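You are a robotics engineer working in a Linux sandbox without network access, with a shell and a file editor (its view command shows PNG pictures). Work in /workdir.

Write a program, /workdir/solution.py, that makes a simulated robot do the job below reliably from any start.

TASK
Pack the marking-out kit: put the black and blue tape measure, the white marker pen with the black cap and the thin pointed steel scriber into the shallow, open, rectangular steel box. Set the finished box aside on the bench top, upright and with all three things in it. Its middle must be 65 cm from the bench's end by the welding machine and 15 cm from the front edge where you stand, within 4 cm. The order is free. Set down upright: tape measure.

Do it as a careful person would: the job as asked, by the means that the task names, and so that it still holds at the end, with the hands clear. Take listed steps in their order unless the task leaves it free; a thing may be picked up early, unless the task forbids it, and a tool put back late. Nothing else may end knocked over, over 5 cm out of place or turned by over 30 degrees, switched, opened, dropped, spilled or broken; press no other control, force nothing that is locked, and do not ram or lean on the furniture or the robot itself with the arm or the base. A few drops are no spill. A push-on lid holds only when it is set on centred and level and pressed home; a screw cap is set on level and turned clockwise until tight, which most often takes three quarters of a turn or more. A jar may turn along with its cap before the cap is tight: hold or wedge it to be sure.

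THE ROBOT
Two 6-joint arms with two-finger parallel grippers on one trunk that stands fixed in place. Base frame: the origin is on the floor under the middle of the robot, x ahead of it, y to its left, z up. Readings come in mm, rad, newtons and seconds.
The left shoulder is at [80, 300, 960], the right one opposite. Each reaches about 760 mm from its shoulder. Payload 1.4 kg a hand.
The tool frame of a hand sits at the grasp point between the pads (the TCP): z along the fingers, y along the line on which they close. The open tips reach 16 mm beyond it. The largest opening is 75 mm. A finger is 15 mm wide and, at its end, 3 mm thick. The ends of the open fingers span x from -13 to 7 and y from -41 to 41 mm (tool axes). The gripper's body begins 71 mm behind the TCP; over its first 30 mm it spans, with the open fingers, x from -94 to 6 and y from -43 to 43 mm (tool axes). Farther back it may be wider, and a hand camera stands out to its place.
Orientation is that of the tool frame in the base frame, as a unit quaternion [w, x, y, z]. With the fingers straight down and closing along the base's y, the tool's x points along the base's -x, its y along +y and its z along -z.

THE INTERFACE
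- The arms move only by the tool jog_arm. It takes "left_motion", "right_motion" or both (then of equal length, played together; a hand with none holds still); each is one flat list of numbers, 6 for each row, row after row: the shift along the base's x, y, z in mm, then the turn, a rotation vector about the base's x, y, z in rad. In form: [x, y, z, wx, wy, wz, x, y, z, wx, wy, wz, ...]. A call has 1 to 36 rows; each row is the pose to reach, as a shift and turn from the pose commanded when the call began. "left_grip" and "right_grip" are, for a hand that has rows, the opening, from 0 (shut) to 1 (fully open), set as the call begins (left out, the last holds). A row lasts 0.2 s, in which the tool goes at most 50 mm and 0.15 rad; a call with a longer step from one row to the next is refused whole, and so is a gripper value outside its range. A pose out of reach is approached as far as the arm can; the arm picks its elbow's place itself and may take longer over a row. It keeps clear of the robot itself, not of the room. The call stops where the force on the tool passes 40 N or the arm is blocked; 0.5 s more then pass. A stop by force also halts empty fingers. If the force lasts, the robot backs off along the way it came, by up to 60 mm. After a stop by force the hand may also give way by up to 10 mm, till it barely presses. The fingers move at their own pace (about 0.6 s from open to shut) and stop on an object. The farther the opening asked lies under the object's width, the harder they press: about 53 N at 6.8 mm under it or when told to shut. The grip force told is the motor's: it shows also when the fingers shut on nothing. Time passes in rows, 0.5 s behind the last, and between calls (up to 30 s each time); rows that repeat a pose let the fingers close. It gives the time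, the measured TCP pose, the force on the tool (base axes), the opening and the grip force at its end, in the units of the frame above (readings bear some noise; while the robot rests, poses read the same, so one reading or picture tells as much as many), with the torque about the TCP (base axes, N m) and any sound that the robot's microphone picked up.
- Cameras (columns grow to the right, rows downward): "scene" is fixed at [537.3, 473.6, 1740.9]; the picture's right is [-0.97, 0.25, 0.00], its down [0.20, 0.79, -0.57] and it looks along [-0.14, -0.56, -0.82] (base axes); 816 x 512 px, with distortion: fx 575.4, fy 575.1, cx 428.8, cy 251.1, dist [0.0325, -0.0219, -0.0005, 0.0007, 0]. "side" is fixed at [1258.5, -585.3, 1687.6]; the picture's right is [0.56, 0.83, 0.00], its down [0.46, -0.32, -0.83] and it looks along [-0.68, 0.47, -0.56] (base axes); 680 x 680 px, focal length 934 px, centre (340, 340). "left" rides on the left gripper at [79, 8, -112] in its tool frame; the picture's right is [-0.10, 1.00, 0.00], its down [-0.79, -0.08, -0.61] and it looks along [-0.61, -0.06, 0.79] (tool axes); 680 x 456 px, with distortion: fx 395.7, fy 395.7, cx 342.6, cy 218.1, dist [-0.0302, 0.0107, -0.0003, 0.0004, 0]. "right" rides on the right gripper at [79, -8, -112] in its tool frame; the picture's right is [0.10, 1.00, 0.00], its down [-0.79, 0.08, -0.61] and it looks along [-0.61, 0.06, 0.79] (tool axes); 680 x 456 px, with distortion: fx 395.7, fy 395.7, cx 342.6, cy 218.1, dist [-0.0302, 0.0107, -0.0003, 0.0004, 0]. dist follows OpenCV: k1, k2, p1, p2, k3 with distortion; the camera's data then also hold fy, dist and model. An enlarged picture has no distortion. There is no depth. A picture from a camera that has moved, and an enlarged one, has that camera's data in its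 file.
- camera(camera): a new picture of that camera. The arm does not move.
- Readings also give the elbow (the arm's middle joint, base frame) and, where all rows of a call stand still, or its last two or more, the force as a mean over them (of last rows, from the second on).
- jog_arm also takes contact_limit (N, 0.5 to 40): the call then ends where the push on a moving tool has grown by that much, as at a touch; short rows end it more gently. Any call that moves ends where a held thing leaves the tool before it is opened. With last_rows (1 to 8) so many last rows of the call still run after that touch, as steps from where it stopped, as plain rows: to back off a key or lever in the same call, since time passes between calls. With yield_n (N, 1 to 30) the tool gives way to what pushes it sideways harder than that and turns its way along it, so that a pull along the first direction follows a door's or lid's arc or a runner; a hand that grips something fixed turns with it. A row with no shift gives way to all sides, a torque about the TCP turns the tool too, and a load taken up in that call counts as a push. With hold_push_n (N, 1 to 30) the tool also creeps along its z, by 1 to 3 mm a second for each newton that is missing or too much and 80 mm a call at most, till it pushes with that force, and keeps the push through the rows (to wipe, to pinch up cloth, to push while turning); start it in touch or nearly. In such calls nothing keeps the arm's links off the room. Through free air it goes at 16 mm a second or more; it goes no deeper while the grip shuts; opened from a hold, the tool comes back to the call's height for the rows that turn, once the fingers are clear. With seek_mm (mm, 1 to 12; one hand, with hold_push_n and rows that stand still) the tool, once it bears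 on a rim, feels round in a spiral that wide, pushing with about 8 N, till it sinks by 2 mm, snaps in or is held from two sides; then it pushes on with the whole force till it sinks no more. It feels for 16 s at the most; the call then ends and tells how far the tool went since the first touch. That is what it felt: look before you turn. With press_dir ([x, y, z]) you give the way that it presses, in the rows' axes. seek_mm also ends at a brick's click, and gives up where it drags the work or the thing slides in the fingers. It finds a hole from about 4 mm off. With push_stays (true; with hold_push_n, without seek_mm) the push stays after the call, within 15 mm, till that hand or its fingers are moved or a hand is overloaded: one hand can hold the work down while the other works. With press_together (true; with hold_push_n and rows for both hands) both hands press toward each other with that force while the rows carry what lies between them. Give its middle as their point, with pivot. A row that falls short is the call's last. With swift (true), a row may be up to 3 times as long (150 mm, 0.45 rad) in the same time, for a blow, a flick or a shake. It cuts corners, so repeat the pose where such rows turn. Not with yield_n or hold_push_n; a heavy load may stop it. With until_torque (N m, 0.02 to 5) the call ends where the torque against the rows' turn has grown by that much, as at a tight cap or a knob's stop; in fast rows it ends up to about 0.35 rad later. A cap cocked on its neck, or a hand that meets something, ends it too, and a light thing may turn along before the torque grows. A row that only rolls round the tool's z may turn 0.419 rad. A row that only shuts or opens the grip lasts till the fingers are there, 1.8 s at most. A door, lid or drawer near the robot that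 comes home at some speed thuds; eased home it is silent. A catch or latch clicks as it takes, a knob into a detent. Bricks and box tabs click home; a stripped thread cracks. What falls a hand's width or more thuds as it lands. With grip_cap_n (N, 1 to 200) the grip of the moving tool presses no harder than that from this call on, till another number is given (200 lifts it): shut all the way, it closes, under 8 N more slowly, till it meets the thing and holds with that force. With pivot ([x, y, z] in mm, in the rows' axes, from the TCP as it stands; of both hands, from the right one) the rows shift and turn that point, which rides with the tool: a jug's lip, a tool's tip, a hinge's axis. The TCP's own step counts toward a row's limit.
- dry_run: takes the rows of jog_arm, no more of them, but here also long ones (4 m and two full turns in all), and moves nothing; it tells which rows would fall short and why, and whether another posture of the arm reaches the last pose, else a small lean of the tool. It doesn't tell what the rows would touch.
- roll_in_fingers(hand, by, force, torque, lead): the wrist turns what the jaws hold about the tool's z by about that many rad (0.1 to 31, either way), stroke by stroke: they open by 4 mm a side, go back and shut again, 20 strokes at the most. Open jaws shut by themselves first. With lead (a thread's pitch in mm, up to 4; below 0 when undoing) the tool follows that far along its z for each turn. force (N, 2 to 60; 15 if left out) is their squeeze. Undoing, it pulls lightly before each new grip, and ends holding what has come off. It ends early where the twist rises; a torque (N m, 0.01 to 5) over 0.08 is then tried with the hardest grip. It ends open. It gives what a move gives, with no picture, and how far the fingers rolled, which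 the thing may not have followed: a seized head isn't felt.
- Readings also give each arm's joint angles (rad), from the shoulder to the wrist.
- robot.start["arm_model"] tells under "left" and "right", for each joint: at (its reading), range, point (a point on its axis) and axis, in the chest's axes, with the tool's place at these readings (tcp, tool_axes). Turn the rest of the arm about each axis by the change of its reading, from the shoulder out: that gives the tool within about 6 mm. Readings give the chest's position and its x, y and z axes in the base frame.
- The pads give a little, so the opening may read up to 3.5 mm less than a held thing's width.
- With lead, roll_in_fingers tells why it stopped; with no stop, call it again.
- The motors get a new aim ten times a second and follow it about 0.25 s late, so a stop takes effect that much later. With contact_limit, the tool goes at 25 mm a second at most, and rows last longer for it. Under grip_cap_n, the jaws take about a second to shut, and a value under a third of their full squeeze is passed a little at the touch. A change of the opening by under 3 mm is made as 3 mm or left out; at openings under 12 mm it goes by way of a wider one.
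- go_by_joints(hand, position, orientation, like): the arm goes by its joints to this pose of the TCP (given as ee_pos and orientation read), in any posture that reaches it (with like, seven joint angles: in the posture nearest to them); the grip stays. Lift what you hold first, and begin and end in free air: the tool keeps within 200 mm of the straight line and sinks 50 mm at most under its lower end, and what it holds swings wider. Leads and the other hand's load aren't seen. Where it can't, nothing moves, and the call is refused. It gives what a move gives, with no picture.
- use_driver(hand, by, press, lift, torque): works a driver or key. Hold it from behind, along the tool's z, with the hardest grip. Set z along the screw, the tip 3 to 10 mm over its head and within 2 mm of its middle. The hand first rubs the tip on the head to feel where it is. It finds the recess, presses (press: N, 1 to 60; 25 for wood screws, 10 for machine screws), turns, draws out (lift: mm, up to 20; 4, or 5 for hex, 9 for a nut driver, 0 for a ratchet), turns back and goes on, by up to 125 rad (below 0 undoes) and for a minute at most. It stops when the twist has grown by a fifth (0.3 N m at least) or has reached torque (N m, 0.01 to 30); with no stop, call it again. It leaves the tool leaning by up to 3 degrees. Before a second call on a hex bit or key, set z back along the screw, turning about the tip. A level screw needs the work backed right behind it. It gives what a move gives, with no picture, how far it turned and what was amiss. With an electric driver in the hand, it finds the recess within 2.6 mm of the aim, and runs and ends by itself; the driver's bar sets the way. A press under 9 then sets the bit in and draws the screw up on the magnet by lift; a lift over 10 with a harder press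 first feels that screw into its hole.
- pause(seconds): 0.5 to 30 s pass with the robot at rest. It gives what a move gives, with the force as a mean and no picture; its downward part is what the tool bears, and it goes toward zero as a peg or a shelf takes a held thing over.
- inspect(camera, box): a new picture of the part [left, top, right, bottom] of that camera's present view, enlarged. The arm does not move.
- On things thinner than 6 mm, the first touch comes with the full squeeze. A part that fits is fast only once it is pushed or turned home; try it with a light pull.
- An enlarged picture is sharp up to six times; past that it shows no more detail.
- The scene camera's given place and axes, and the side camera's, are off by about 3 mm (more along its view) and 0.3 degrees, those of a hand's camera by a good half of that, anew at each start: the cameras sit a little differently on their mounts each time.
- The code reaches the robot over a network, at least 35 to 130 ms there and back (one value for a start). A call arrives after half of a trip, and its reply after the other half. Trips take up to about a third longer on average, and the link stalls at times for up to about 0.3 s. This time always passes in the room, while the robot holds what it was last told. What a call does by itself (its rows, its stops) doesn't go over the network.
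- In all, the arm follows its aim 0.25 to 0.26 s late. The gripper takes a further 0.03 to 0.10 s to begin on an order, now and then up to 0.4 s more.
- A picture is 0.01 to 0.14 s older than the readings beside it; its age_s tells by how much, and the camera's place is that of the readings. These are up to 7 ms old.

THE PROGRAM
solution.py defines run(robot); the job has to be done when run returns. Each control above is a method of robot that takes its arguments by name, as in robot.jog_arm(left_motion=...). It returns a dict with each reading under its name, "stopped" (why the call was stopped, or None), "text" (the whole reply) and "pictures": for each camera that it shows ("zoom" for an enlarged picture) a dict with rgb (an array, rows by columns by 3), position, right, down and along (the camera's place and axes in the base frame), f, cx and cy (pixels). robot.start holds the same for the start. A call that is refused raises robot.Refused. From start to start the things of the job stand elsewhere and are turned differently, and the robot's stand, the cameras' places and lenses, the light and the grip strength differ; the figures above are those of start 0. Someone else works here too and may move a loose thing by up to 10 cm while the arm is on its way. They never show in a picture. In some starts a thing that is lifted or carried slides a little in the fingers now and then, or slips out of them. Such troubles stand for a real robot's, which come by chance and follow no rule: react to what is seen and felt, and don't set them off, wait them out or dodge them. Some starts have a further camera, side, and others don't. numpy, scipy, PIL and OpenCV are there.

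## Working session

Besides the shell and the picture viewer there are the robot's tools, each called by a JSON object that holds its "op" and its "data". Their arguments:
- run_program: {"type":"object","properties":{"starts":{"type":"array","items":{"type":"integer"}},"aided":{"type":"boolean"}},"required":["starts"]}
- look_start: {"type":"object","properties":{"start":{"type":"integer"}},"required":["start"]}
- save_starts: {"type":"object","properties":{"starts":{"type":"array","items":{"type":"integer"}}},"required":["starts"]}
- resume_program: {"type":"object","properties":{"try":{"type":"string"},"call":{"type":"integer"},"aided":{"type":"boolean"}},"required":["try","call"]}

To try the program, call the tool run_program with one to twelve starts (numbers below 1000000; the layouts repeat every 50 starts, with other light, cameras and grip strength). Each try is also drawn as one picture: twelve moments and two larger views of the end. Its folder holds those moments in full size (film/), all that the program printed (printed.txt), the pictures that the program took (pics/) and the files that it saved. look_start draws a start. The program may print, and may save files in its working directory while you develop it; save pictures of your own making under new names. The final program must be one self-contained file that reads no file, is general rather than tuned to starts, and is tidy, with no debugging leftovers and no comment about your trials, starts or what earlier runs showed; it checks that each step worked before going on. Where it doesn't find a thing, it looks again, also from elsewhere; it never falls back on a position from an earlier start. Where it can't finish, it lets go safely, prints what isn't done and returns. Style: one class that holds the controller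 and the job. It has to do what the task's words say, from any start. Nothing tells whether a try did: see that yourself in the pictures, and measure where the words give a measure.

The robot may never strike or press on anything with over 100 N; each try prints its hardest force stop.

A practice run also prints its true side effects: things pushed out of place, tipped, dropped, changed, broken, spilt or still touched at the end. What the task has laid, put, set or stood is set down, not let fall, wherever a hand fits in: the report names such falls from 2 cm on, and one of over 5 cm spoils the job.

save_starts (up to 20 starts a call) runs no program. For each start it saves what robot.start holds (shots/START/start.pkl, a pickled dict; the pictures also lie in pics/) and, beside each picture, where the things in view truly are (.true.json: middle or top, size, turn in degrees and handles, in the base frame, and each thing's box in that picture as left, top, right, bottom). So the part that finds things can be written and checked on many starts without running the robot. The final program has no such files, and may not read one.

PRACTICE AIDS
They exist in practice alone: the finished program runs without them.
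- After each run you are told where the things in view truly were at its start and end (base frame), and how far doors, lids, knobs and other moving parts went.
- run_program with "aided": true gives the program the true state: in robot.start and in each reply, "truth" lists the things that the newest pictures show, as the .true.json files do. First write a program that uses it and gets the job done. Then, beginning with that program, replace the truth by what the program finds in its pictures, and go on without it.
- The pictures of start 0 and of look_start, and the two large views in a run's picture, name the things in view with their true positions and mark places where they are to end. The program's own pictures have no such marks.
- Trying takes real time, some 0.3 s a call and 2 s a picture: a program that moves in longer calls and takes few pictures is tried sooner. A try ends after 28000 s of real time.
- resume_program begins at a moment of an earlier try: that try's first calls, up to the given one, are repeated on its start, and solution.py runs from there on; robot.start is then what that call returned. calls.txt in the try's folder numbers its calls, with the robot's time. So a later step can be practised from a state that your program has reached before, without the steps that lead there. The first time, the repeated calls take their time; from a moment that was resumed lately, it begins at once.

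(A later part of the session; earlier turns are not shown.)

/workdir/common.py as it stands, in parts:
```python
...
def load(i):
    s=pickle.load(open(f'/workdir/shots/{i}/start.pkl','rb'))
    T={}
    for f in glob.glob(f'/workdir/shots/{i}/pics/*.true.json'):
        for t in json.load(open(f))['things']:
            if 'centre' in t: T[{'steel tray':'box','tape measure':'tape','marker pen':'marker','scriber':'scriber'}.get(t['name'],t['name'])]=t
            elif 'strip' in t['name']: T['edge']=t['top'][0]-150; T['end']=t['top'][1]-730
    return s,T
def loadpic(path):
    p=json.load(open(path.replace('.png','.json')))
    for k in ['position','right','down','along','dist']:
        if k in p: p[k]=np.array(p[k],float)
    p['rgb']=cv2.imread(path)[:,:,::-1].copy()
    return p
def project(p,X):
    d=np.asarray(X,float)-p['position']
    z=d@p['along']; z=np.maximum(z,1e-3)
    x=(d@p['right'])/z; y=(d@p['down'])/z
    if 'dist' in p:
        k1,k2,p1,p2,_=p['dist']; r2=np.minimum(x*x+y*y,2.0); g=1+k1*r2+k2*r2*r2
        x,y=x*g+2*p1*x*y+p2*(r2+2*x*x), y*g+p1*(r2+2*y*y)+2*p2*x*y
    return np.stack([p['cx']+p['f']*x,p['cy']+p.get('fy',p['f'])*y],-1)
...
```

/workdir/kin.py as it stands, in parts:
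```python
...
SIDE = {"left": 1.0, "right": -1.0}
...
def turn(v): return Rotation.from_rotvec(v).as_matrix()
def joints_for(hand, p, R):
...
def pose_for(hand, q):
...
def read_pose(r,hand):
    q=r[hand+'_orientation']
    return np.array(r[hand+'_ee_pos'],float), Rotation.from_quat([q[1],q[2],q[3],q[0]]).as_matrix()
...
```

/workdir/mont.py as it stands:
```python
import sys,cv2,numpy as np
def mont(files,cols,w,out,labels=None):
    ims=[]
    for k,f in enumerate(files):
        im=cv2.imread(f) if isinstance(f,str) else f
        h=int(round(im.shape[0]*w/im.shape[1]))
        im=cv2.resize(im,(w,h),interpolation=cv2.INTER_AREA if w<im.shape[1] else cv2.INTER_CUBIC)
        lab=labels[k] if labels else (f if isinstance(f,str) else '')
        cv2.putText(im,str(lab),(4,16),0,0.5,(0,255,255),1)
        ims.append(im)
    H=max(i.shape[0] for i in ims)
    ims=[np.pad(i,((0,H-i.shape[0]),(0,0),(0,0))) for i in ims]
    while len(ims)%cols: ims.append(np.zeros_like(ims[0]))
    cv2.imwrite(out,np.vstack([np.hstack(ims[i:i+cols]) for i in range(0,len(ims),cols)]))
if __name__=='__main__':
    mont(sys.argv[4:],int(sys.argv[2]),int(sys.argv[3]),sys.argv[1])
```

{"op": "run_program", "data": {"starts": [0,3,6], "aided": true}}

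```text
start 0: the program ran to its end; ended at 76 s after 55 calls; force stops 0; side effects: none; picture: runs/008_start0/film.png
truly, at the start (base frame, mm): tape measure middle [478.0, -298.0, 933.0], turned -2.0 degrees; steel tray top [510.0, -60.0, 903.0], turned 4.0 degrees; scriber middle [468.0, 172.0, 905.0], turned -93.0 degrees; steel tray middle [510.0, -60.0, 915.0], turned 4.0 degrees; marker pen middle [552.0, 187.0, 909.0], turned 52.0 degrees; front strip on the welding bench top [500.0, -120.0, 900.0], turned -90.0 degrees
truly, at the end (base frame, mm): tape measure middle [478.0, -298.0, 933.0], turned -2.0 degrees; steel tray top [510.0, -60.0, 903.0], turned 4.0 degrees; scriber middle [468.0, 172.0, 905.0], turned -93.0 degrees; steel tray middle [510.0, -60.0, 915.0], turned 4.0 degrees; marker pen middle [552.0, 187.0, 909.0], turned 52.0 degrees; front strip on the welding bench top [500.0, -120.0, 900.0], turned -90.0 degrees
left 4 err [-0.4  2.6 -1.8] [ 0.   0.3 -0. ] None [-1.3, -0.6, -2.1] []
right 4 err [-1.2  1.4 -5.3] [-0.   0.5  0.1] None [-1.2, -0.7, -4.5] []
left 8 err [-0.  -4.6 -4.1] [-0.4  1.  -0.3] None [-2.6, -1.6, -5.8] []
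right 8 err [ 1.1 -2.   0.4] [0.2 0.7 0. ] None [-2.5, 2.7, -5.0] []
232
left 15 err [1.  3.  3.6] [1.7 0.  1.1] None [1.9, -0.4, 2.6] []
left 6 err [-2.8  0.5  2.5] [-0.7 -0.3  0.1] None [-6.5, 1.4, -4.7] []
left 4 err [ 3.9 -2.  -6. ] [ 0.6  1.4 -0.2] None [7.4, 0.5, 5.6] []
left 4 err [ 0.2 -0.1  3.6] [-0.7  0.1 -0. ] None [6.9, 0.0, 2.6] []
left 4 err [-5.2  1.3  0.5] [ 0.3 -1.3 -0. ] None [-8.1, -1.8, -6.0] []
left 10 err [ 4.3 -0.  -1. ] [-0.2  1.4  0.1] None [4.0, 0.9, 3.1] []
left 7 err [-3.   0.4  1.7] [-0.4 -0.7 -0.4] None [-10.0, 4.3, -7.9] []
left 2 err [ 2.9 -1.4 -2.7] [1.  0.2 0.2] None [5.2, -1.5, 5.8] []
left 10 err [-1.6  0.5  3.9] [-0.9  0.3 -0.5] None [0.2, -1.6, 1.7] []
left 2 err [-5.4 -2.6  4.8] [-0.2 -0.6 -0.1] None [1.3, -2.4, 4.0] []
left 4 err [  5.5   2.8 -10. ] [0.6 0.6 0.5] None [2.7, -6.4, 4.2] []
left 9 err [-0.5  1.5  6. ] [-0.7 -0.3 -0.3] None [0.6, -2.2, 1.5] []
left 35 err [ 2.5 -0.6 -2.2] [ 0.2  0.4 -1.2] None [3.6, 1.1, 3.9] []
223
right 33 err [0.1 1.1 2.1] [0.9 1.  0.2] None [0.5, 1.1, 2.2] []
right 4 err [-1.6  2.1  4.2] [-0.3 -0.2  0.7] None [-0.6, 2.9, 3.3] []
right 27 err [ 2.8 -2.8 -8.3] [-0.1  0.6  0.6] None [-0.4, 0.0, -2.8] []
right 4 err [-0.5  2.9  4. ] [0.5 0.3 0.3] None [1.8, 0.4, 2.2] []
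right 11 err [ 0.4 -1.4 -0.6] [-0.8 -0.1 -0.6] None [2.8, 0.4, 3.0] []
right 4 err [-3.9 -0.7 -0.7] [ 0.2  0.5 -0.1] None [1.2, -0.9, 1.2] []
right 2 err [ 2.4  0.3 -2.4] [-0.1 -0.3  0.1] None [-1.2, 1.6, -4.4] []
right 9 err [-2.5 -1.2  8.4] [ 0.4 -0.2  0.7] None [0.5, -1.6, 1.4] []
right 2 err [ 2.4  1.1 -3.3] [ 0.3  0.2 -0.1] None [2.4, 2.2, 3.2] []
right 9 err [-2.  -1.4 -1.1] [-0.8 -0.4 -0.2] None [-1.2, 1.2, -0.1] []
right 7 err [0.9 2.3 1.2] [-0.1 -0.   0.3] None [-4.0, 1.8, -1.8] []
right 16 err [ 2.5 -0.2 -3.3] [ 0.5  1.  -0.1] None [1.8, 2.4, 2.8] []
right 15 err [-3.8  0.4  0.7] [-0.1 -0.6  0. ] None [-4.3, 3.5, -7.0] []

start 3: the program ran to its end; ended at 68 s after 55 calls; force stops 0; side effects: none; picture: runs/008_start3/film.png
truly, at the start (base frame, mm): tape measure middle [593.0, -185.0, 933.0], turned -145.0 degrees; steel tray top [445.0, -64.0, 903.0], turned 90.0 degrees; scriber middle [493.0, 182.0, 905.0], turned -146.0 degrees; steel tray middle [445.0, -64.0, 915.0], turned 90.0 degrees; marker pen middle [616.0, 114.0, 909.0], turned -97.0 degrees; front strip on the welding bench top [500.0, -120.0, 900.0], turned -90.0 degrees
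truly, at the end (base frame, mm): tape measure middle [593.0, -185.0, 933.0], turned -145.0 degrees; steel tray top [445.0, -64.0, 903.0], turned 90.0 degrees; scriber middle [493.0, 182.0, 905.0], turned -146.0 degrees; steel tray middle [445.0, -64.0, 915.0], turned 90.0 degrees; marker pen middle [616.0, 114.0, 909.0], turned -97.0 degrees; front strip on the welding bench top [500.0, -120.0, 900.0], turned -90.0 degrees
left 4 err [ 0.2  0.3 -3.8] [ 0.   0.8 -0.1] None [-0.7, 0.1, -3.0] []
right 4 err [-1.3 -1.1 -5.3] [-0.   0.8 -0.1] None [-0.6, 2.0, -2.9] []
left 8 err [-0.3 -1.9  0.5] [ 0.   0.4 -0.1] None [-2.1, -2.8, -5.8] []
right 8 err [1.  2.7 1.4] [0.  0.2 0.5] None [-1.2, 2.4, -4.0] []
169
left 16 err [1.6 2.7 3.8] [ 0.5 -1.   1. ] None [0.9, -0.6, 1.3] []
left 5 err [-2.2  0.1  2.2] [-0.7  0.1  0.1] None [-4.3, 3.6, -3.5] []
left 6 err [ 3.1 -2.7 -5.3] [ 1.2  0.6 -0.6] None [7.6, -1.1, 5.1] []
left 7 err [-1.9  0.8  1. ] [-0.5  0.9 -0.1] None [1.9, 0.1, 0.2] []
left 5 err [-2.7  3.   2.6] [-1.1 -0.9 -0.4] None [-2.4, 2.1, -2.0] []
left 8 err [ 4.  -2.9 -3.5] [ 1.1  0.6 -0.3] None [3.8, -0.4, 3.7] []
left 5 err [-2.6  3.1  2.1] [-0.  -0.1  0.2] None [-7.0, 0.6, -6.4] []
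left 13 err [ 0.8 -2.4 -1.3] [ 0.1  1.4 -0.1] None [2.9, -3.5, 3.2] []
left 5 err [-0.5 -0.   0.3] [ 0.2 -1.2 -0. ] None [-3.0, 1.3, -5.6] []
left 8 err [-0.1 -0.1  2.6] [-0.8  0.3  0.1] None [5.2, -4.4, 5.8] []
left 6 err [ 0.2 -1.1 -4.6] [0.6 0.6 0.4] None [2.2, -3.9, 3.3] []
left 4 err [ 2.  -0.  -2.5] [ 0.3 -0.4  0.3] None [-4.0, 2.1, -6.4] []
left 27 err [-1.4 -0.6  4. ] [ 0.4  0.4 -0.4] None [1.9, 0.0, 2.1] []
139
right 19 err [ 3.4 -0.6  4.8] [ 0.8 -0.4 -0.7] None [2.1, -0.6, 1.8] []
right 2 err [-2.8 -1.6 -4.2] [-0.6  0.6  1.2] None [-2.2, -1.2, -2.2] []
right 15 err [1.  1.7 1.8] [-0.3 -0.4 -0.6] None [0.3, -1.3, -0.3] []
right 6 err [-1.   0.5  0.9] [-0.6  0.5  0.3] None [2.5, 0.1, 2.4] []
right 6 err [ 0.1 -0.7 -5.4] [-0.2 -0.2 -0.5] None [-2.9, 2.9, -4.1] []
right 4 err [-2.5 -1.4  5.9] [ 0.9  0.4 -0.4] None [-4.0, -1.8, -3.8] []
right 4 err [ 3.9  1.1 -0.9] [-0.9 -0.8  0.7] None [1.3, 1.0, 1.4] []
right 2 err [-1.6 -0.  -0. ] [ 0.5 -0.1 -0.1] None [-2.1, -1.5, -4.2] []
right 3 err [ 3.   1.7 -2.3] [ 0.   0.8 -0.1] None [-1.2, -0.7, -5.1] []
right 2 err [-1.5 -2.   0.9] [-0.4 -0.1 -0.4] None [3.5, -1.6, 4.9] []
right 6 err [-2.1 -0.6  3.3] [ 0.6 -0.1  0.7] None [2.6, 0.0, 4.2] []
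right 11 err [-0.1  2.  -3.4] [-0.8  0.1  0.1] None [-4.5, 2.8, -4.9] []
right 16 err [-0.5  3.4  1.2] [ 0.7  0.6 -0.3] None [2.4, 1.8, 1.3] []

start 6: the program ran to its end; ended at 72 s after 55 calls; force stops 0; side effects: none; picture: runs/008_start6/film.png
truly, at the start (base frame, mm): tape measure middle [663.0, -202.0, 933.0], turned 46.0 degrees; steel tray top [574.0, 26.0, 903.0], turned 179.0 degrees; scriber middle [574.0, 381.0, 905.0], turned 25.0 degrees; steel tray middle [574.0, 26.0, 915.0], turned 179.0 degrees; marker pen middle [567.0, 239.0, 909.0], turned 56.0 degrees; front strip on the welding bench top [600.0, -20.0, 900.0], turned -90.0 degrees
truly, at the end (base frame, mm): tape measure middle [663.0, -202.0, 933.0], turned 46.0 degrees; steel tray top [574.0, 26.0, 903.0], turned 179.0 degrees; scriber middle [574.0, 381.0, 905.0], turned 25.0 degrees; steel tray middle [574.0, 26.0, 915.0], turned 179.0 degrees; marker pen middle [567.0, 239.0, 909.0], turned 56.0 degrees; front strip on the welding bench top [600.0, -20.0, 900.0], turned -90.0 degrees
left 4 err [-2.1  0.1 -9.9] [ 0.   0.5 -0.1] None [-2.6, -0.6, -2.9] ['left hand out of reach, approached as far as the arm can']
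right 4 err [-0.5 -0.1  1.5] [ 0.  -0.7  0.1] None [-5.6, -0.3, -3.2] []
left 8 err [ 1.6 -0.4  0.7] [0.2 0.1 0.1] None [0.0, -1.7, -0.9] []
right 8 err [ 0.9 -0.1 -3.5] [0.6 1.3 0.4] None [2.3, 0.4, 2.1] []
244
left 14 err [-0.7  4.2  2. ] [ 1.  -0.6  0.5] None [-2.5, 1.3, -1.5] []
left 10 err [ 2.2 -4.2 -2.9] [-0.2  1.2  0.3] None [-2.4, 0.9, -2.4] []
left 2 err [-2.1 -0.5  0.4] [ 0.4 -0.5 -0.2] None [1.8, -2.6, 0.7] []
left 2 err [-0.6  2.3  1.9] [-0.6  0.2  0.5] None [-6.4, 4.2, -6.6] []
left 4 err [ 1.8 -2.3 -6.6] [0.7 0.6 0.1] None [2.1, -0.7, 0.2] []
left 2 err [3.2 0.3 8. ] [-0.2 -1.   0. ] None [5.8, -1.9, 4.7] []
left 12 err [-3.8  1.4 -0.8] [-0.4  0.6 -0. ] None [-3.6, 1.8, -4.3] []
left 12 err [ 1.4 -1.1 -3. ] [ 0.3  0.4 -0.3] None [3.0, -4.3, 2.3] []
left 7 err [-3.1  0.3  2.5] [-0.  -0.9  0.5] None [-4.3, 1.3, -6.7] []
left 11 err [ 3.1 -1.8 -2.4] [0.3 0.8 0.1] None [3.6, -6.0, 1.5] []
left 2 err [-3.1  5.8  3.5] [-0.3 -1.   0.1] None [-4.4, 3.8, -4.2] []
left 2 err [ 2.3 -5.  -5.4] [ 0.8  0.7 -0.3] None [-1.6, 1.2, -4.5] []
left 31 err [-0.2  1.5  1.6] [0.6 0.6 0.2] None [-3.2, -2.6, -6.0] []
242
right 29 err [-1.3 -2.   5.8] [ 0.9  0.2 -0.6] None [0.2, -1.1, 1.0] []
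right 5 err [ 1.2  3.7 -5.6] [-0.3  0.1  1. ] None [-2.5, -1.4, -4.2] []
right 7 err [ 1.1  1.  -0.1] [-0.2  0.4  0.1] None [2.3, 3.3, 1.9] []
right 5 err [-2.6 -2.5  3.1] [ 0.3 -0.9  0.2] None [-4.8, -6.2, -5.2] []
right 2 err [ 2.4  1.7 -5.5] [-0.4  1.2 -0.4] None [2.4, 2.8, 2.6] []
right 2 err [-1.8 -3.4  6.5] [ 0.5 -0.5 -0. ] None [-1.8, -3.7, -0.7] []
right 7 err [0.5 1.5 1. ] [-0.  -0.7 -0.1] None [3.4, 5.7, 5.4] []
right 3 err [ 0.9 -0.9 -8.3] [-0.8  1.4  0. ] None [1.7, 2.3, 1.6] []
right 7 err [-0.5  1.6  4.9] [ 0.1 -1.3 -0.5] None [-6.2, -5.7, -8.5] []
right 14 err [ 1.3 -0.1 -2.2] [ 0.1  0.6 -0.1] None [3.3, 1.8, 2.4] []
right 7 err [-3.1  1.8  1.9] [ 0.5 -0.5  0.5] None [-10.5, 0.2, -6.6] []
right 4 err [ 2.7  0.3 -1.2] [-1.1  0.4 -0.4] None [5.8, 0.2, 2.9] []
right 17 err [ 1.7 -1.5 -2.6] [ 1.4  0.5 -0.1] None [1.3, -1.4, -0.8] []
```

```bash
cd /workdir; cat > c1.py <<'E'
from common import *
from mont import mont
ims=[]
def rect(c,yaw,z,a=120,b=67.5):
    u=np.array([np.cos(yaw),np.sin(yaw),0]); v=np.array([-u[1],u[0],0]); c=np.array([c[0],c[1],z])
    return np.array([c+i*a*u+j*b*v for i,j in [(1,1),(-1,1),(-1,-1),(1,-1)]])
for st in [0,3,6]:
    T,log=pickle.load(open(f'runs/008_start{st}/log.pkl','rb'))
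    for k in [1,10,14,22]:
        h,r,p=log[k]; im=p['rgb'][:,:,::-1].copy(); t=T['steel tray']
        cv2.polylines(im,[project(p,rect(t['centre'],np.radians(t['yaw']),930)).astype(np.int32)],True,(0,0,255),1)
        ims.append(im)
mont(ims,4,450,'v/a.png')
E
python3 c1.py
```

```text
(no output)
```

View /workdir/v/a.png

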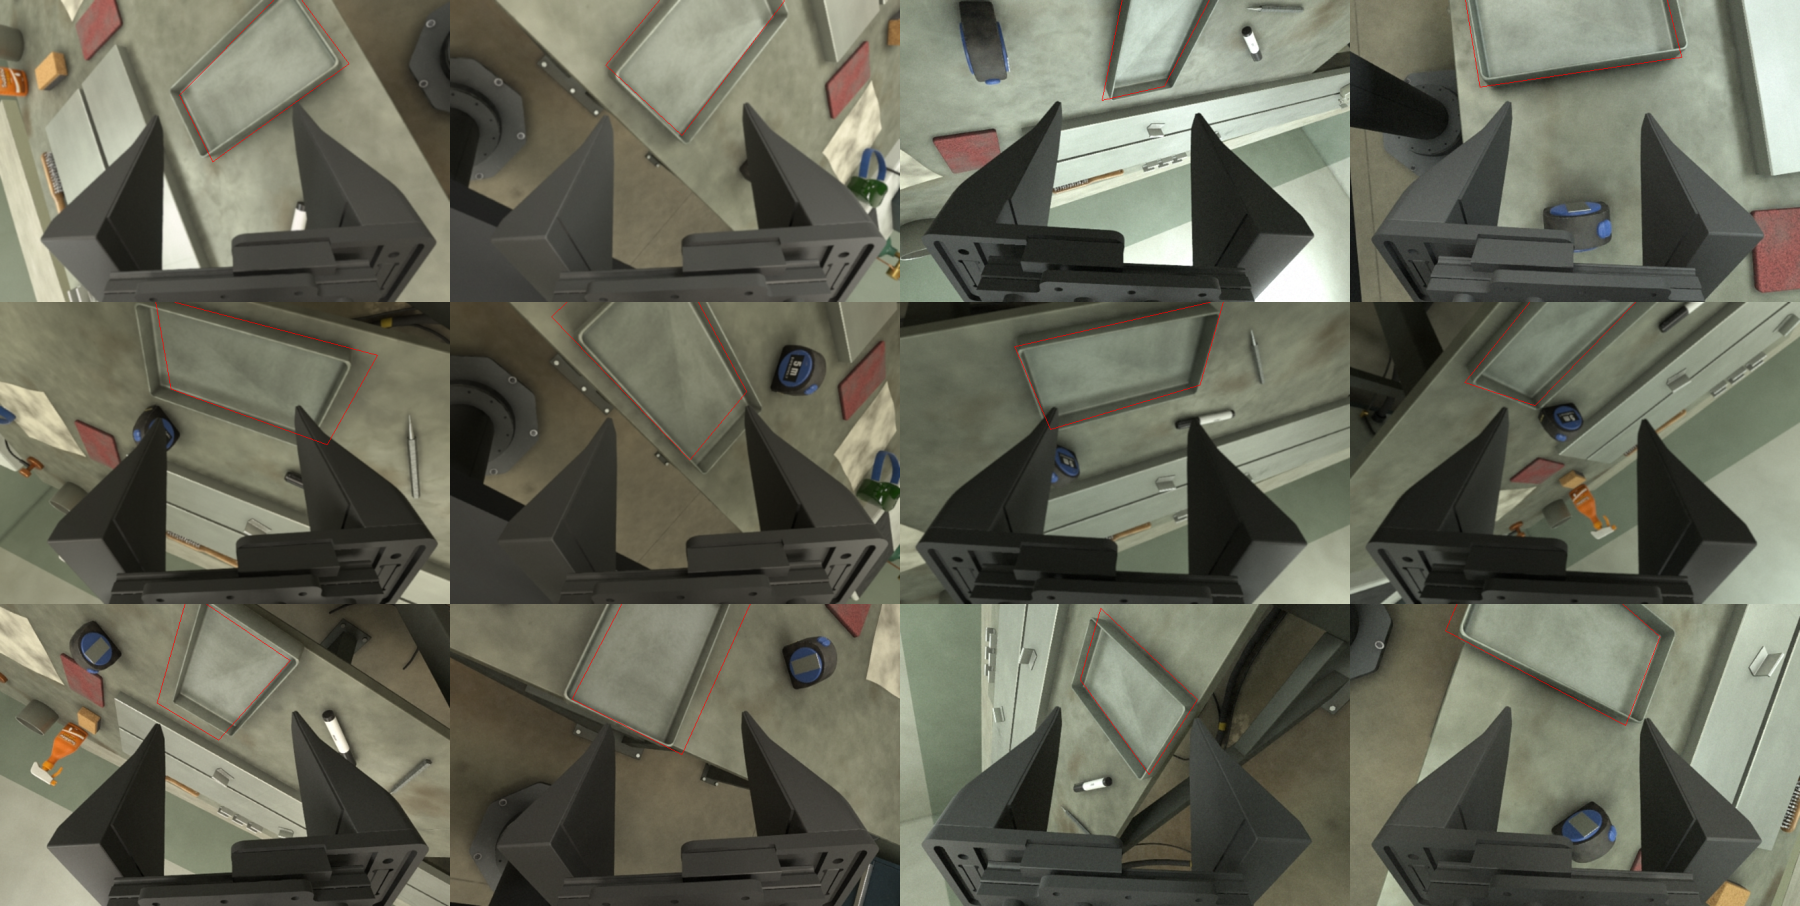

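```bash
cd /workdir; cat > c2.py <<'E'
from common import *
from kin import *
from mont import mont
from scipy.optimize import least_squares
np.set_printoptions(precision=1,suppress=True,linewidth=170)
def finger_mask(p,P,R,g):
    m=np.zeros(p['rgb'].shape[:2],np.uint8)
    for s in (1,-1):
        secs=[(17,-9,7,3),(0,-15,8,6),(-24,-34,8,13),(-50,-62,8,23),(-72,-94,8,24)]
        for a,b in zip(secs,secs[1:]):
            pts=np.array([[x,s*(g+y),z] for z,x0,x1,t in (a,b) for x in (x0,x1) for y in (0,t)],float)
            cv2.fillConvexPoly(m,cv2.convexHull(project(p,P+pts@R.T).astype(np.int32)),1)
    pts=np.array([[x,y,z] for x in (-94,8) for y in (-60,60) for z in (-60,-90)],float)
    cv2.fillConvexPoly(m,cv2.convexHull(project(p,P+pts@R.T).astype(np.int32)),1)
    return cv2.dilate(m,np.ones((13,13),np.uint8))
def band(p,G,bad,keep):
    uv=(project(p,G)-.5).astype(np.float32)
    g=np.log(p['rgb'].astype(np.float32).mean(2)+8)
    front=((G-p['position'])@p['along']>0.55*np.linalg.norm(G-p['position'],axis=-1))
    ok=cv2.remap((1-bad).astype(np.float32),uv[...,0],uv[...,1],cv2.INTER_LINEAR)>.99
    ok=(ok&keep&front).astype(np.float32)
    t=cv2.remap(cv2.GaussianBlur(g,(0,0),0.7),uv[...,0],uv[...,1],cv2.INTER_LINEAR)
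    def bl(s): return cv2.GaussianBlur(t*ok,(0,0),s)/(cv2.GaussianBlur(ok,(0,0),s)+1e-4)
    d=(bl(1.2)-bl(6))*ok
    return np.clip(d,-.06,.06),ok
def moved(p,v):
    q=dict(p); Q=turn(v[:3]); q['position']=p['position']+v[3:]
    for k in ['right','down','along']: q[k]=Q@p[k]
    return q
if __name__=='__main__':
  ims=[]
  for st in [0,3,6]:
    T,log=pickle.load(open(f'runs/008_start{st}/log.pkl','rb'))
    _,TT=load(st); e=TT['edge']+10; n=TT['end']
    sc=loadpic(sorted(glob.glob(f'runs/008_start{st}/pics/*scene.png'))[-1])
    X,Y=np.meshgrid(np.arange(e,e+350,2.),np.arange(n+300,n+1400,2.),indexing='ij'); G=np.stack([X,Y,0*X+900],-1)
    keep=X>e+8
    A,okA=band(sc,G,np.zeros(sc['rgb'].shape[:2]),keep)
    ims.append(np.repeat((128+A*2000).astype(np.uint8)[...,None],3,2))
    for k in [1,14]:
        h,r,p=log[k]; P,R=read_pose(r,h)
        B,okB=band(p,G,finger_mask(p,P,R,37.5),keep)
        ims.append(np.repeat((128+B*2000).astype(np.uint8)[...,None],3,2))
  mont(ims,3,550,'v/a.png')
E
python3 c2.py
```

```text
(no output)
```

View /workdir/v/a.png

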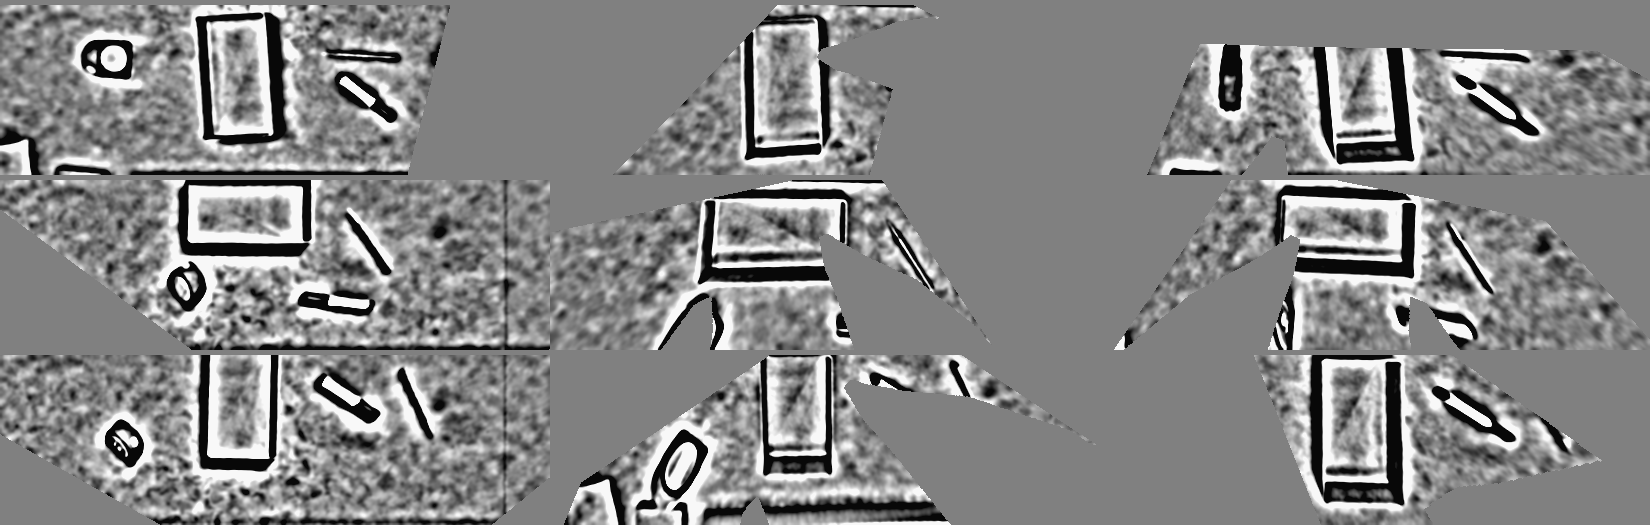

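```bash
cd /workdir; cat > c3.py <<'E'
from c2 import *
import time,sys
def grain(p,G,bad,keep):
    uv=(project(p,G)-.5).astype(np.float32)
    g=np.log(p['rgb'].astype(np.float32).mean(2)+8)
    front=((G-p['position'])@p['along']>0.55*np.linalg.norm(G-p['position'],axis=-1))
    ok=cv2.remap((1-bad).astype(np.float32),uv[...,0],uv[...,1],cv2.INTER_LINEAR)>.99
    ok=(ok&keep&front).astype(np.float32)
    t=cv2.remap(cv2.GaussianBlur(g,(0,0),0.7),uv[...,0],uv[...,1],cv2.INTER_LINEAR)
    def bl(s): return cv2.GaussianBlur(t*ok,(0,0),s)/(cv2.GaussianBlur(ok,(0,0),s)+1e-4)
    strong=(np.abs(bl(1)-bl(3))*ok>0.07).astype(np.uint8)
    ok=ok*(1-cv2.dilate(strong,np.ones((7,7),np.uint8)))
    d=(bl(1.0)-bl(4))*ok
    return np.clip(d,-.04,.04),ok
def register(p,bad,A,okA,G,keep,P):
    cur=p; info=[]
    for it,(rng,half) in enumerate([(24,16),(8,16),(4,16)]):
        B,okB=grain(cur,G,bad,keep)
        Ap=np.pad(A,rng); okAp=np.pad(okA,rng)
        src=[];dst=[];sc=[]
        for i in range(half,A.shape[0]-half,12):
            for j in range(half,A.shape[1]-half,12):
                m=okB[i-half:i+half,j-half:j+half]
                if m.mean()<.6 or okA[i-half:i+half,j-half:j+half].mean()<.3: continue
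                b=B[i-half:i+half,j-half:j+half]; a=Ap[i-half:i+half+2*rng,j-half:j+half+2*rng]
                c=cv2.matchTemplate(a,b,cv2.TM_CCORR_NORMED)
                _,v,_,(x,y)=cv2.minMaxLoc(c)
                if v<.35 or not(0<x<2*rng and 0<y<2*rng): continue
                dx=.5*(c[y,x-1]-c[y,x+1])/(c[y,x-1]-2*v+c[y,x+1]-1e-9); dy=.5*(c[y-1,x]-c[y+1,x])/(c[y-1,x]-2*v+c[y+1,x]-1e-9)
                src.append(G[i,j]); dst.append(G[i,j]+[2*(y+dy-rng),2*(x+dx-rng),0]); sc.append(v)
        if len(src)<8: return None,info
        src=np.array(src);dst=np.array(dst)
        rays=src-cur['position']; rays=rays@np.c_[cur['right'],cur['down'],cur['along']]@np.array([p['right'],p['down'],p['along']])
        def res(v):
            r=rays@turn(v[:3]).T; c=p['position']+v[3:]
            return (c+r*((900-c[2])/r[:,2:]))[:,:2]-dst[:,:2]
        if it==0:
            # vote on rotation only
            u=rays/np.linalg.norm(rays,axis=1)[:,None]; w=dst-p['position']; w/=np.linalg.norm(w,axis=1)[:,None]
            best=(0,None); g=np.random.default_rng(0)
            for _ in range(300):
                k=g.choice(len(u),2,replace=False)
                if np.linalg.norm(src[k[0]]-src[k[1]])<50: continue
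                rv=Rotation.align_vectors(w[k],u[k])[0].as_rotvec()
                if np.linalg.norm(rv)>.2: continue
                nn=(np.linalg.norm(res(np.r_[rv,0,0,0]),axis=1)<6).sum()
                if nn>best[0]: best=(nn,rv)
            if best[1] is None: return None,info
            v=np.r_[best[1],0,0,0]
        for tol in ([8,5,4] if it==0 else [4,2.5]):
            inl=np.linalg.norm(res(v),axis=1)<tol
            v=least_squares(lambda v:np.r_[res(v)[inl].ravel(),v[3:]/20],v,x_scale=[.01]*3+[3]*3).x
        cur=moved(p,v); info.append((len(src),int(inl.sum()),round(float(np.sqrt((res(v)[inl]**2).mean())),2),round(float(np.median(np.array(sc)[inl])),2)))
    return v,info
if __name__=='__main__':
  out=[]
  for st in [0,3,6]:
    T,log=pickle.load(open(f'runs/008_start{st}/log.pkl','rb'))
    _,TT=load(st); e=TT['edge']+10; n=TT['end']
    sc=loadpic(sorted(glob.glob(f'runs/008_start{st}/pics/*scene.png'))[-1])
    X,Y=np.meshgrid(np.arange(e,e+350,2.),np.arange(n+100,n+1400,2.),indexing='ij'); G=np.stack([X,Y,0*X+900],-1)
    keep=X>e+8
    A,okA=grain(sc,G,np.zeros(sc['rgb'].shape[:2]),keep)
    for h,r,p in log:
        P,R=read_pose(r,h); t0=time.time()
        v,info=register(p,finger_mask(p,P,R,37.5),A,okA,G,keep,P)
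        if v is None: print(st,h,'fail',info); continue
        tcp=p['position']+v[3:]+turn(v[:3])@(P-p['position'])
        q=joints_for(h,P,R)[0]
        out.append((st,h,q,v,tcp-P,info))
        if st!=6: print(st,h[0],np.degrees(q).round().astype(int),'rot',np.degrees(v[:3]),'cam',v[3:],'tcp',tcp-P,info[-1])
  pickle.dump(out,open('cal.pkl','wb')); print(time.time()-t0)
E
python3 c3.py
```

```text
Traceback (most recent call last):
  File "/workdir/c3.py", line 66, in <module>
    v,info=register(p,finger_mask(p,P,R,37.5),A,okA,G,keep,P)
           ~~~~~~~~^^^^^^^^^^^^^^^^^^^^^^^^^^^^^^^^^^^^^^^^^^
  File "/workdir/c3.py", line 51, in register
    inl=np.linalg.norm(res(v),axis=1)<tol
                       ~~~^^^
  File "/workdir/c3.py", line 35, in res
    r=rays@turn(v[:3]).T; c=p['position']+v[3:]
                ~^^^^
TypeError: 'float' object is not subscriptable
```

```bash
cd /workdir; sed -i 's/_,v,_,(x,y)=cv2.minMaxLoc(c)/_,pk,_,(x,y)=cv2.minMaxLoc(c)/; s/if v<.35 or/if pk<.35 or/; s/-2\*v+c/-2*pk+c/g; s/sc.append(v)/sc.append(pk)/' c3.py; python3 c3.py
```

```text
0 l [ -30   -5   79   65   -6 -101] rot [1.  2.5 1. ] cam [11.2 -0.2  1.9] tcp [ 6.5  3.2 -1.8] (85, 72, 0.88, 0.67)
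0 l [-14  25  54  75 -41 -80] rot [1.3 2.6 0.8] cam [ 9.  -7.1 -1.9] tcp [ 4.2 -3.5 -5.9] (100, 89, 0.85, 0.77)
0 l [ -7  14  74  63 -44 -64] rot [0.7 3.  0.7] cam [ 8.8 -4.6 -1.3] tcp [ 4.5 -2.3 -6.7] (86, 75, 0.92, 0.71)
0 l [-17   3 100  39 -34 -59] rot [1.3 2.7 1.2] cam [ 6.9 -4.1 -0.7] tcp [ 4.3 -0.2 -6.7] (104, 92, 0.95, 0.79)
0 l [ -4  15  70  73 -44 -48] rot [0.9 2.6 0.7] cam [ 6.2 -5.1 -0. ] tcp [ 2.6 -2.5 -5. ] (112, 100, 0.82, 0.75)
0 l [-12   9  74  73 -39  -3] rot [1.6 2.5 1.2] cam [ 2.7 -3.   1.7] tcp [ 2.4  0.2 -4.8] (264, 213, 0.93, 0.77)
0 l [-28  22  53  74 -16  13] rot [1.9 1.6 1.7] cam [-0.3 -2.4  0.5] tcp [ 1.3  1.5 -4.9] (207, 170, 0.9, 0.81)
0 l [-18  10  69  69 -25  27] rot [1.5 2.1 1.5] cam [-0.6 -1.9  0. ] tcp [ 0.9  0.9 -5.5] (212, 154, 0.94, 0.78)
0 l [-52  16  53  82  15  42] rot [1.9 0.  1.6] cam [-1.5 -0.6  0.5] tcp [ 1.2  3.5 -2.8] (178, 142, 0.94, 0.78)
0 l [-49  18  68  64  17  57] rot [1.3 0.  1.3] cam [-0.6 -1.4 -5.1] tcp [ 1.5  1.6 -7.3] (83, 67, 0.96, 0.74)
0 l [-59  15  73  64  23  67] rot [ 1.7 -0.6  1.3] cam [ 0.4 -1.2 -3.9] tcp [ 3.4  2.7 -6.2] (95, 86, 0.82, 0.78)
0 l [-65  26  64  72  37 100] rot [ 2.  -1.4  1.2] cam [-0.5 -5.2 -1.1] tcp [ 3.1 -0.1 -1.1] (117, 106, 0.86, 0.72)
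0 r [ 60  -2  82  72 -40 -97] rot [ 0.3 -1.5 -1.5] cam [-3.6 -7.1  6.2] tcp [ 0.6 -7.5  7.3] (112, 86, 0.97, 0.67)
0 r [ 56  10  86  60 -42 -79] rot [ 1.5 -0.5 -0.6] cam [  1.4 -13.7   7. ] tcp [  2.9 -11.    8.6] (65, 55, 0.94, 0.62)
0 r [-1 -1 75 79 27  1] rot [-1.6  0.5 -1.7] cam [-2.7 -2.7  3.6] tcp [-1.6 -7.6  1.1] (126, 90, 0.95, 0.61)
0 r [28 -4 84 63  8  8] rot [-1.2 -0.5 -2.1] cam [-3.  -0.6  2.5] tcp [-0.1 -5.6  2.1] (114, 85, 0.85, 0.59)
0 r [ -2 -13 105  60  35  40] rot [-1.4 -0.3 -1.3] cam [-2.1 -3.7 -6.7] tcp [-1.3 -8.1 -6.7] (97, 65, 1.01, 0.57)
0 r [ -1 -12 102  53  37  65] rot [-1.8 -0.4 -2.1] cam [ -0.8   0.8 -10.6] tcp [  0.1  -5.9 -10. ] (65, 62, 0.93, 0.64)
0 r [ -3 -13  97  67  37  69] rot [-2.2 -0.7 -1.6] cam [ -2.2   2.6 -13.9] tcp [ -0.9  -3.9 -12.8] (70, 64, 0.93, 0.65)
0 r [ 42 -11  98  52 -22  76] rot [-0.5 -1.3 -2. ] cam [ 1.9 -3.1 -1.5] tcp [ 1.4 -7.9  1.7] (96, 70, 0.83, 0.7)
0 r [ 47 -15  98  62 -24  88] rot [-0.7 -1.9 -1.6] cam [ 0.1 -3.9 -5.2] tcp [ 0.5 -7.9 -0.7] (106, 90, 1.05, 0.76)
0 r [ 5  5 79 71 22 89] rot [-2.2 -0.6 -1.5] cam [-1.7  0.4 -7. ] tcp [-1.3 -5.8 -5.3] (75, 69, 0.73, 0.76)
0 r [-9 25 69 81 44 93] rot [-4.9  0.1 -1. ] cam [-3.5 15.6 -3.6] tcp [-3.6  3.8 -4.6] (45, 39, 0.74, 0.69)
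0 r [ 50  -6  82  67 -24  95] rot [-1.  -2.1 -1.9] cam [-0.2 -0.7 -9.1] tcp [ 0.2 -5.6 -4. ] (87, 67, 0.85, 0.7)
3 l [-35   0  78  70 -10 -74] rot [2.1 2.6 0.8] cam [ 3.   7.8 -9.4] tcp [ -1.2  12.6 -14.3] (71, 55, 0.82, 0.67)
3 l [-41  22  55  76  -7 -53] rot [2.5 2.4 1. ] cam [ 2.4  7.5 -7. ] tcp [ -0.6  13.1 -12.7] (109, 49, 0.78, 0.65)
3 l [-18   8  78  76 -33 -51] rot [1.  3.3 1.1] cam [ 3.2  2.6 -4.1] tcp [-2.   6.  -9.5] (90, 67, 1.17, 0.6)
3 l [-24  -2  78  73 -20 -31] rot [1.8 3.7 1.2] cam [ 1.8  2.9 -1. ] tcp [-1.6  7.2 -9.5] (84, 60, 0.81, 0.75)
3 l [-48  17  59  79   1 -29] rot [3.2 2.6 0.8] cam [ 2.6  7.6 -3.1] tcp [  0.1  13.3 -10.9] (64, 50, 0.82, 0.64)
3 l [-11   1  80  79 -35 -25] rot [0.8 4.5 1.2] cam [3.4 0.4 5.7] tcp [-1.4  3.5 -2.6] (122, 75, 0.78, 0.71)
3 l [-12   6  77  72 -39  -3] rot [0.6 4.4 1.5] cam [-1.8  3.2  2.3] tcp [-3.   6.1 -5.5] (136, 87, 0.78, 0.76)
3 l [-53  -2  87  65  11  16] rot [ 0.4  0.6 -2.3] cam [ 2.5 -8.8  2.2] tcp [ -2.4 -11.    0.8] (10, 7, 0.67, 0.49)
3 l [-28  -3  78  71 -23  31] rot [1.9 1.7 3.2] cam [-18.   -2.1  26.6] tcp [-12.2   2.1  20.9] (15, 7, 0.91, 0.37)
3 l [-52  17  53  82  15  42] rot [2.2 1.3 1.9] cam [-7.9 11.5 -9.6] tcp [ -6.6  16.3 -14.3] (101, 70, 1.06, 0.71)
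3 l [-60  15  71  66  23  66] rot [ 1.5  3.8 -0.4] cam [ 22.1  17.  -16.9] tcp [ 14.4  19.7 -20.1] (22, 15, 0.48, 0.58)
3 l [-40   8  64  76  -5  79] rot [ 2.6 -3.3  1.8] cam [-35.6  11.8 -10.4] tcp [-27.1  15.8 -15.5] (28, 11, 0.76, 0.55)
3 r [ 14 -16  83  81  20 -55] rot [-0.1 -0.1  2.1] cam [-0.8 -1.4 -3.5] tcp [-5.1  0.3 -3.6] (217, 146, 0.9, 0.71)
3 r [ 11   2  76  78  27 -51] rot [ 0.4 -0.3  2.5] cam [ 1.5 -2.6 -3.3] tcp [-3.6 -0.3 -2.3] (192, 125, 0.89, 0.72)
3 r [23  1 77 77 10 35] rot [-0.1  0.7  2.4] cam [-1.1 -5.1 -1.9] tcp [-3.2 -0.7 -3.3] (214, 188, 0.69, 0.77)
3 r [ -2 -13 104  61  36  39] rot [ 0.5 -0.7  2.4] cam [-2.7 -2.7 -4.4] tcp [-3.   2.6 -2.7] (85, 72, 0.76, 0.71)
3 r [ -7 -13  98  70  43  63] rot [ 0.1 -1.5  1.8] cam [-9.8  3.8 -2.8] tcp [-7.8  7.  -0.3] (78, 72, 0.88, 0.7)
3 r [13 -2 88 67 23 63] rot [-0.3 -0.3  1.8] cam [-9.5 -0.5 -0.7] tcp [-9.3  2.2 -0.3] (77, 77, 0.85, 0.68)
3 r [ -3 -12  96  67  37  69] rot [-0.4 -1.4  2. ] cam [-11.    4.9  -3.4] tcp [-8.9  7.6 -1.1] (79, 75, 0.86, 0.71)
3 r [ 1 -8 90 76 27 71] rot [-0.1 -1.2  1.9] cam [-10.7   3.6  -4.1] tcp [-8.   6.2 -2.3] (92, 84, 0.89, 0.73)
3 r [ 15 -10  74  82  16  77] rot [-1.2 -0.8  2.1] cam [-13.    4.9  -9.3] tcp [-11.3   6.8  -7.6] (73, 69, 0.78, 0.69)
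3 r [ 21 -16  83  74  16  82] rot [-1.3 -0.5  2.1] cam [-11.    4.   -7.7] tcp [-10.    5.8  -6.7] (82, 74, 0.89, 0.66)
3 r [ 47 -16  98  62 -23  87] rot [-2.3  1.2  2.4] cam [-2.7 -3.2 -9.7] tcp [ -2.1  -0.3 -10.7] (69, 48, 0.9, 0.61)
3 r [ 3 -9 86 82 27 94] rot [-0.2 -1.   2.3] cam [-11.3   7.   -2.9] tcp [-8.4  8.7 -1.9] (84, 73, 0.76, 0.78)
0.1338493824005127
```

```bash
cd /workdir; cat > c4.py <<'E'
from c2 import *
out=pickle.load(open('cal.pkl','rb'))
for st in [0,3,6]:
  for h in ['left','right']:
    D=[o for o in out if o[0]==st and o[1]==h and o[5][-1][1]>=40]
    q=np.array([o[2] for o in D]); P,R=pose_for(h,q)
    Rt=np.array([turn(o[3][:3]) for o in D])@R; Pt=P+np.array([o[4] for o in D])
    for mode in [0,1,2]:
        def res(v):
            qq=q+v[:6]
            if mode==2:
                r=np.hypot(P[:,0]-60,P[:,1]-300*SIDE[h])/400-1
                qq=qq+np.c_[0*r,v[12]*r,v[13]*(np.sin(q[:,1]+q[:,2])-1),v[14]*np.sin(q[:,1:4].sum(1)),0*r,0*r]
            P2,R2=pose_for(h,qq)
            if mode>=1: P2=P2+v[6:9]; R2=turn(v[9:12])@R2
            return np.r_[((P2-Pt)/2).ravel(),(np.degrees(Rotation.from_matrix(R2@Rt.transpose(0,2,1)).as_rotvec())/.4).ravel(),v[:6]/.05,v[6:9]/6,v[9:12]/.006,v[12:]/.03]
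        f=least_squares(res,np.zeros(15),x_scale=[.01]*6+[3]*3+[.01]*6); n=len(D)*3
        print(st,h,len(D),mode,'off',np.degrees(f.x[:6]),'shift',f.x[6:9],np.degrees(f.x[9:]),'rms mm',(2*f.fun[:n].reshape(-1,3).std(0)),'deg',(.4*np.sqrt((f.fun[n:2*n]**2).mean())).round(2))
E
python3 c4.py
```

```text
0 left 12 0 off [-0.3  1.8 -1.9  2.   1.4 -1.2] shift [0. 0. 0.] [0. 0. 0. 0. 0. 0.] rms mm [1.  1.8 2. ] deg 0.36
0 left 12 1 off [-0.6  1.1 -0.7  1.9  1.4 -1.7] shift [5.  0.4 1.6] [-0.  -0.5 -0.1  0.   0.   0. ] rms mm [0.8 1.2 2. ] deg 0.29
0 left 12 2 off [-0.6  1.1 -0.7  1.6  1.5 -1.7] shift [5.2 0.5 1.6] [-0.1 -0.5 -0.1  0.5  0.5  0.7] rms mm [0.9 1.1 2. ] deg 0.28
0 right 11 0 off [-0.2 -1.4  1.7 -0.9 -2.2  0.5] shift [0. 0. 0.] [0. 0. 0. 0. 0. 0.] rms mm [1.5 1.7 3.7] deg 0.53
0 right 11 1 off [-0.2 -1.6  2.3 -1.6 -2.4  0.1] shift [-0.7  0.5  0.9] [ 0.3  0.6 -0.1  0.   0.   0. ] rms mm [1.7 1.5 3.4] deg 0.5
0 right 11 2 off [-0.3 -1.7  2.1 -1.9 -2.4  0. ] shift [-1.1  0.9  0.5] [ 0.3  0.6 -0.1 -0.9 -0.3  0.7] rms mm [1.6 1.6 3.4] deg 0.49
3 left 8 0 off [ 1.1  0.8  0.5  2.5  0.2 -0.2] shift [0. 0. 0.] [0. 0. 0. 0. 0. 0.] rms mm [2.7 2.4 2.6] deg 0.42
3 left 8 1 off [ 0.2  1.2 -1.8  4.5  0.4 -1.2] shift [ 5.1  3.6 -7.3] [-0.1 -0.5 -0.1  0.   0.   0. ] rms mm [2.2 1.7 2.3] deg 0.37
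3 left 8 2 off [ 0.2  1.2 -1.8  4.1  0.4 -1.2] shift [ 5.1  3.6 -7.2] [-0.1 -0.5 -0.1 -0.1 -0.3  0.9] rms mm [2.2 1.7 2.3] deg 0.37
3 right 12 0 off [ 0.5 -0.9  1.4 -0.1  0.7 -2. ] shift [0. 0. 0.] [0. 0. 0. 0. 0. 0.] rms mm [2.7 2.8 2.4] deg 0.45
3 right 12 1 off [-1.4 -0.8 -0.4  2.4  1.6 -3.7] shift [ 2.2  9.8 -7. ] [-0.1 -0.  -0.1  0.   0.   0. ] rms mm [1.9 2.5 1.4] deg 0.31
3 right 12 2 off [-1.4 -0.8 -0.3  2.   1.5 -3.7] shift [ 2.2  9.7 -6.6] [-0.1 -0.  -0.1  0.4 -0.1  0.7] rms mm [1.9 2.6 1.4] deg 0.31
6 left 8 0 off [-2.2 -2.9  3.  -1.9  1.5  1.1] shift [0. 0. 0.] [0. 0. 0. 0. 0. 0.] rms mm [2.8 4.1 4.1] deg 0.61
6 left 8 1 off [-0.2 -0.5  0.3 -1.6  0.4  2.9] shift [-15.6  -6.9   0.8] [0.1 0.2 0.1 0.  0.  0. ] rms mm [2.8 3.4 3.2] deg 0.49
6 left 8 2 off [-0.1 -0.7  0.3 -2.2  0.3  3. ] shift [-15.1  -7.8   0.2] [0.1 0.2 0.1 1.  0.6 1.3] rms mm [2.9 3.4 3. ] deg 0.48
6 right 12 0 off [ 0.3 -1.1  2.7  0.8 -0.8  2. ] shift [0. 0. 0.] [0. 0. 0. 0. 0. 0.] rms mm [3.3 1.5 3.3] deg 0.62
6 right 12 1 off [ 0.1 -0.7  1.7  1.  -0.7  1.5] shift [-2.8 -0.2 -2.8] [-0.1  0.3 -0.3  0.   0.   0. ] rms mm [3.2 1.5 3.2] deg 0.59
6 right 12 2 off [ 0.1 -0.9  2.2  1.5 -0.6  1.5] shift [-2.6  0.3 -2. ] [-0.1  0.3 -0.3  0.5 -0.5 -1.4] rms mm [3.1 1.6 3.3] deg 0.58
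```

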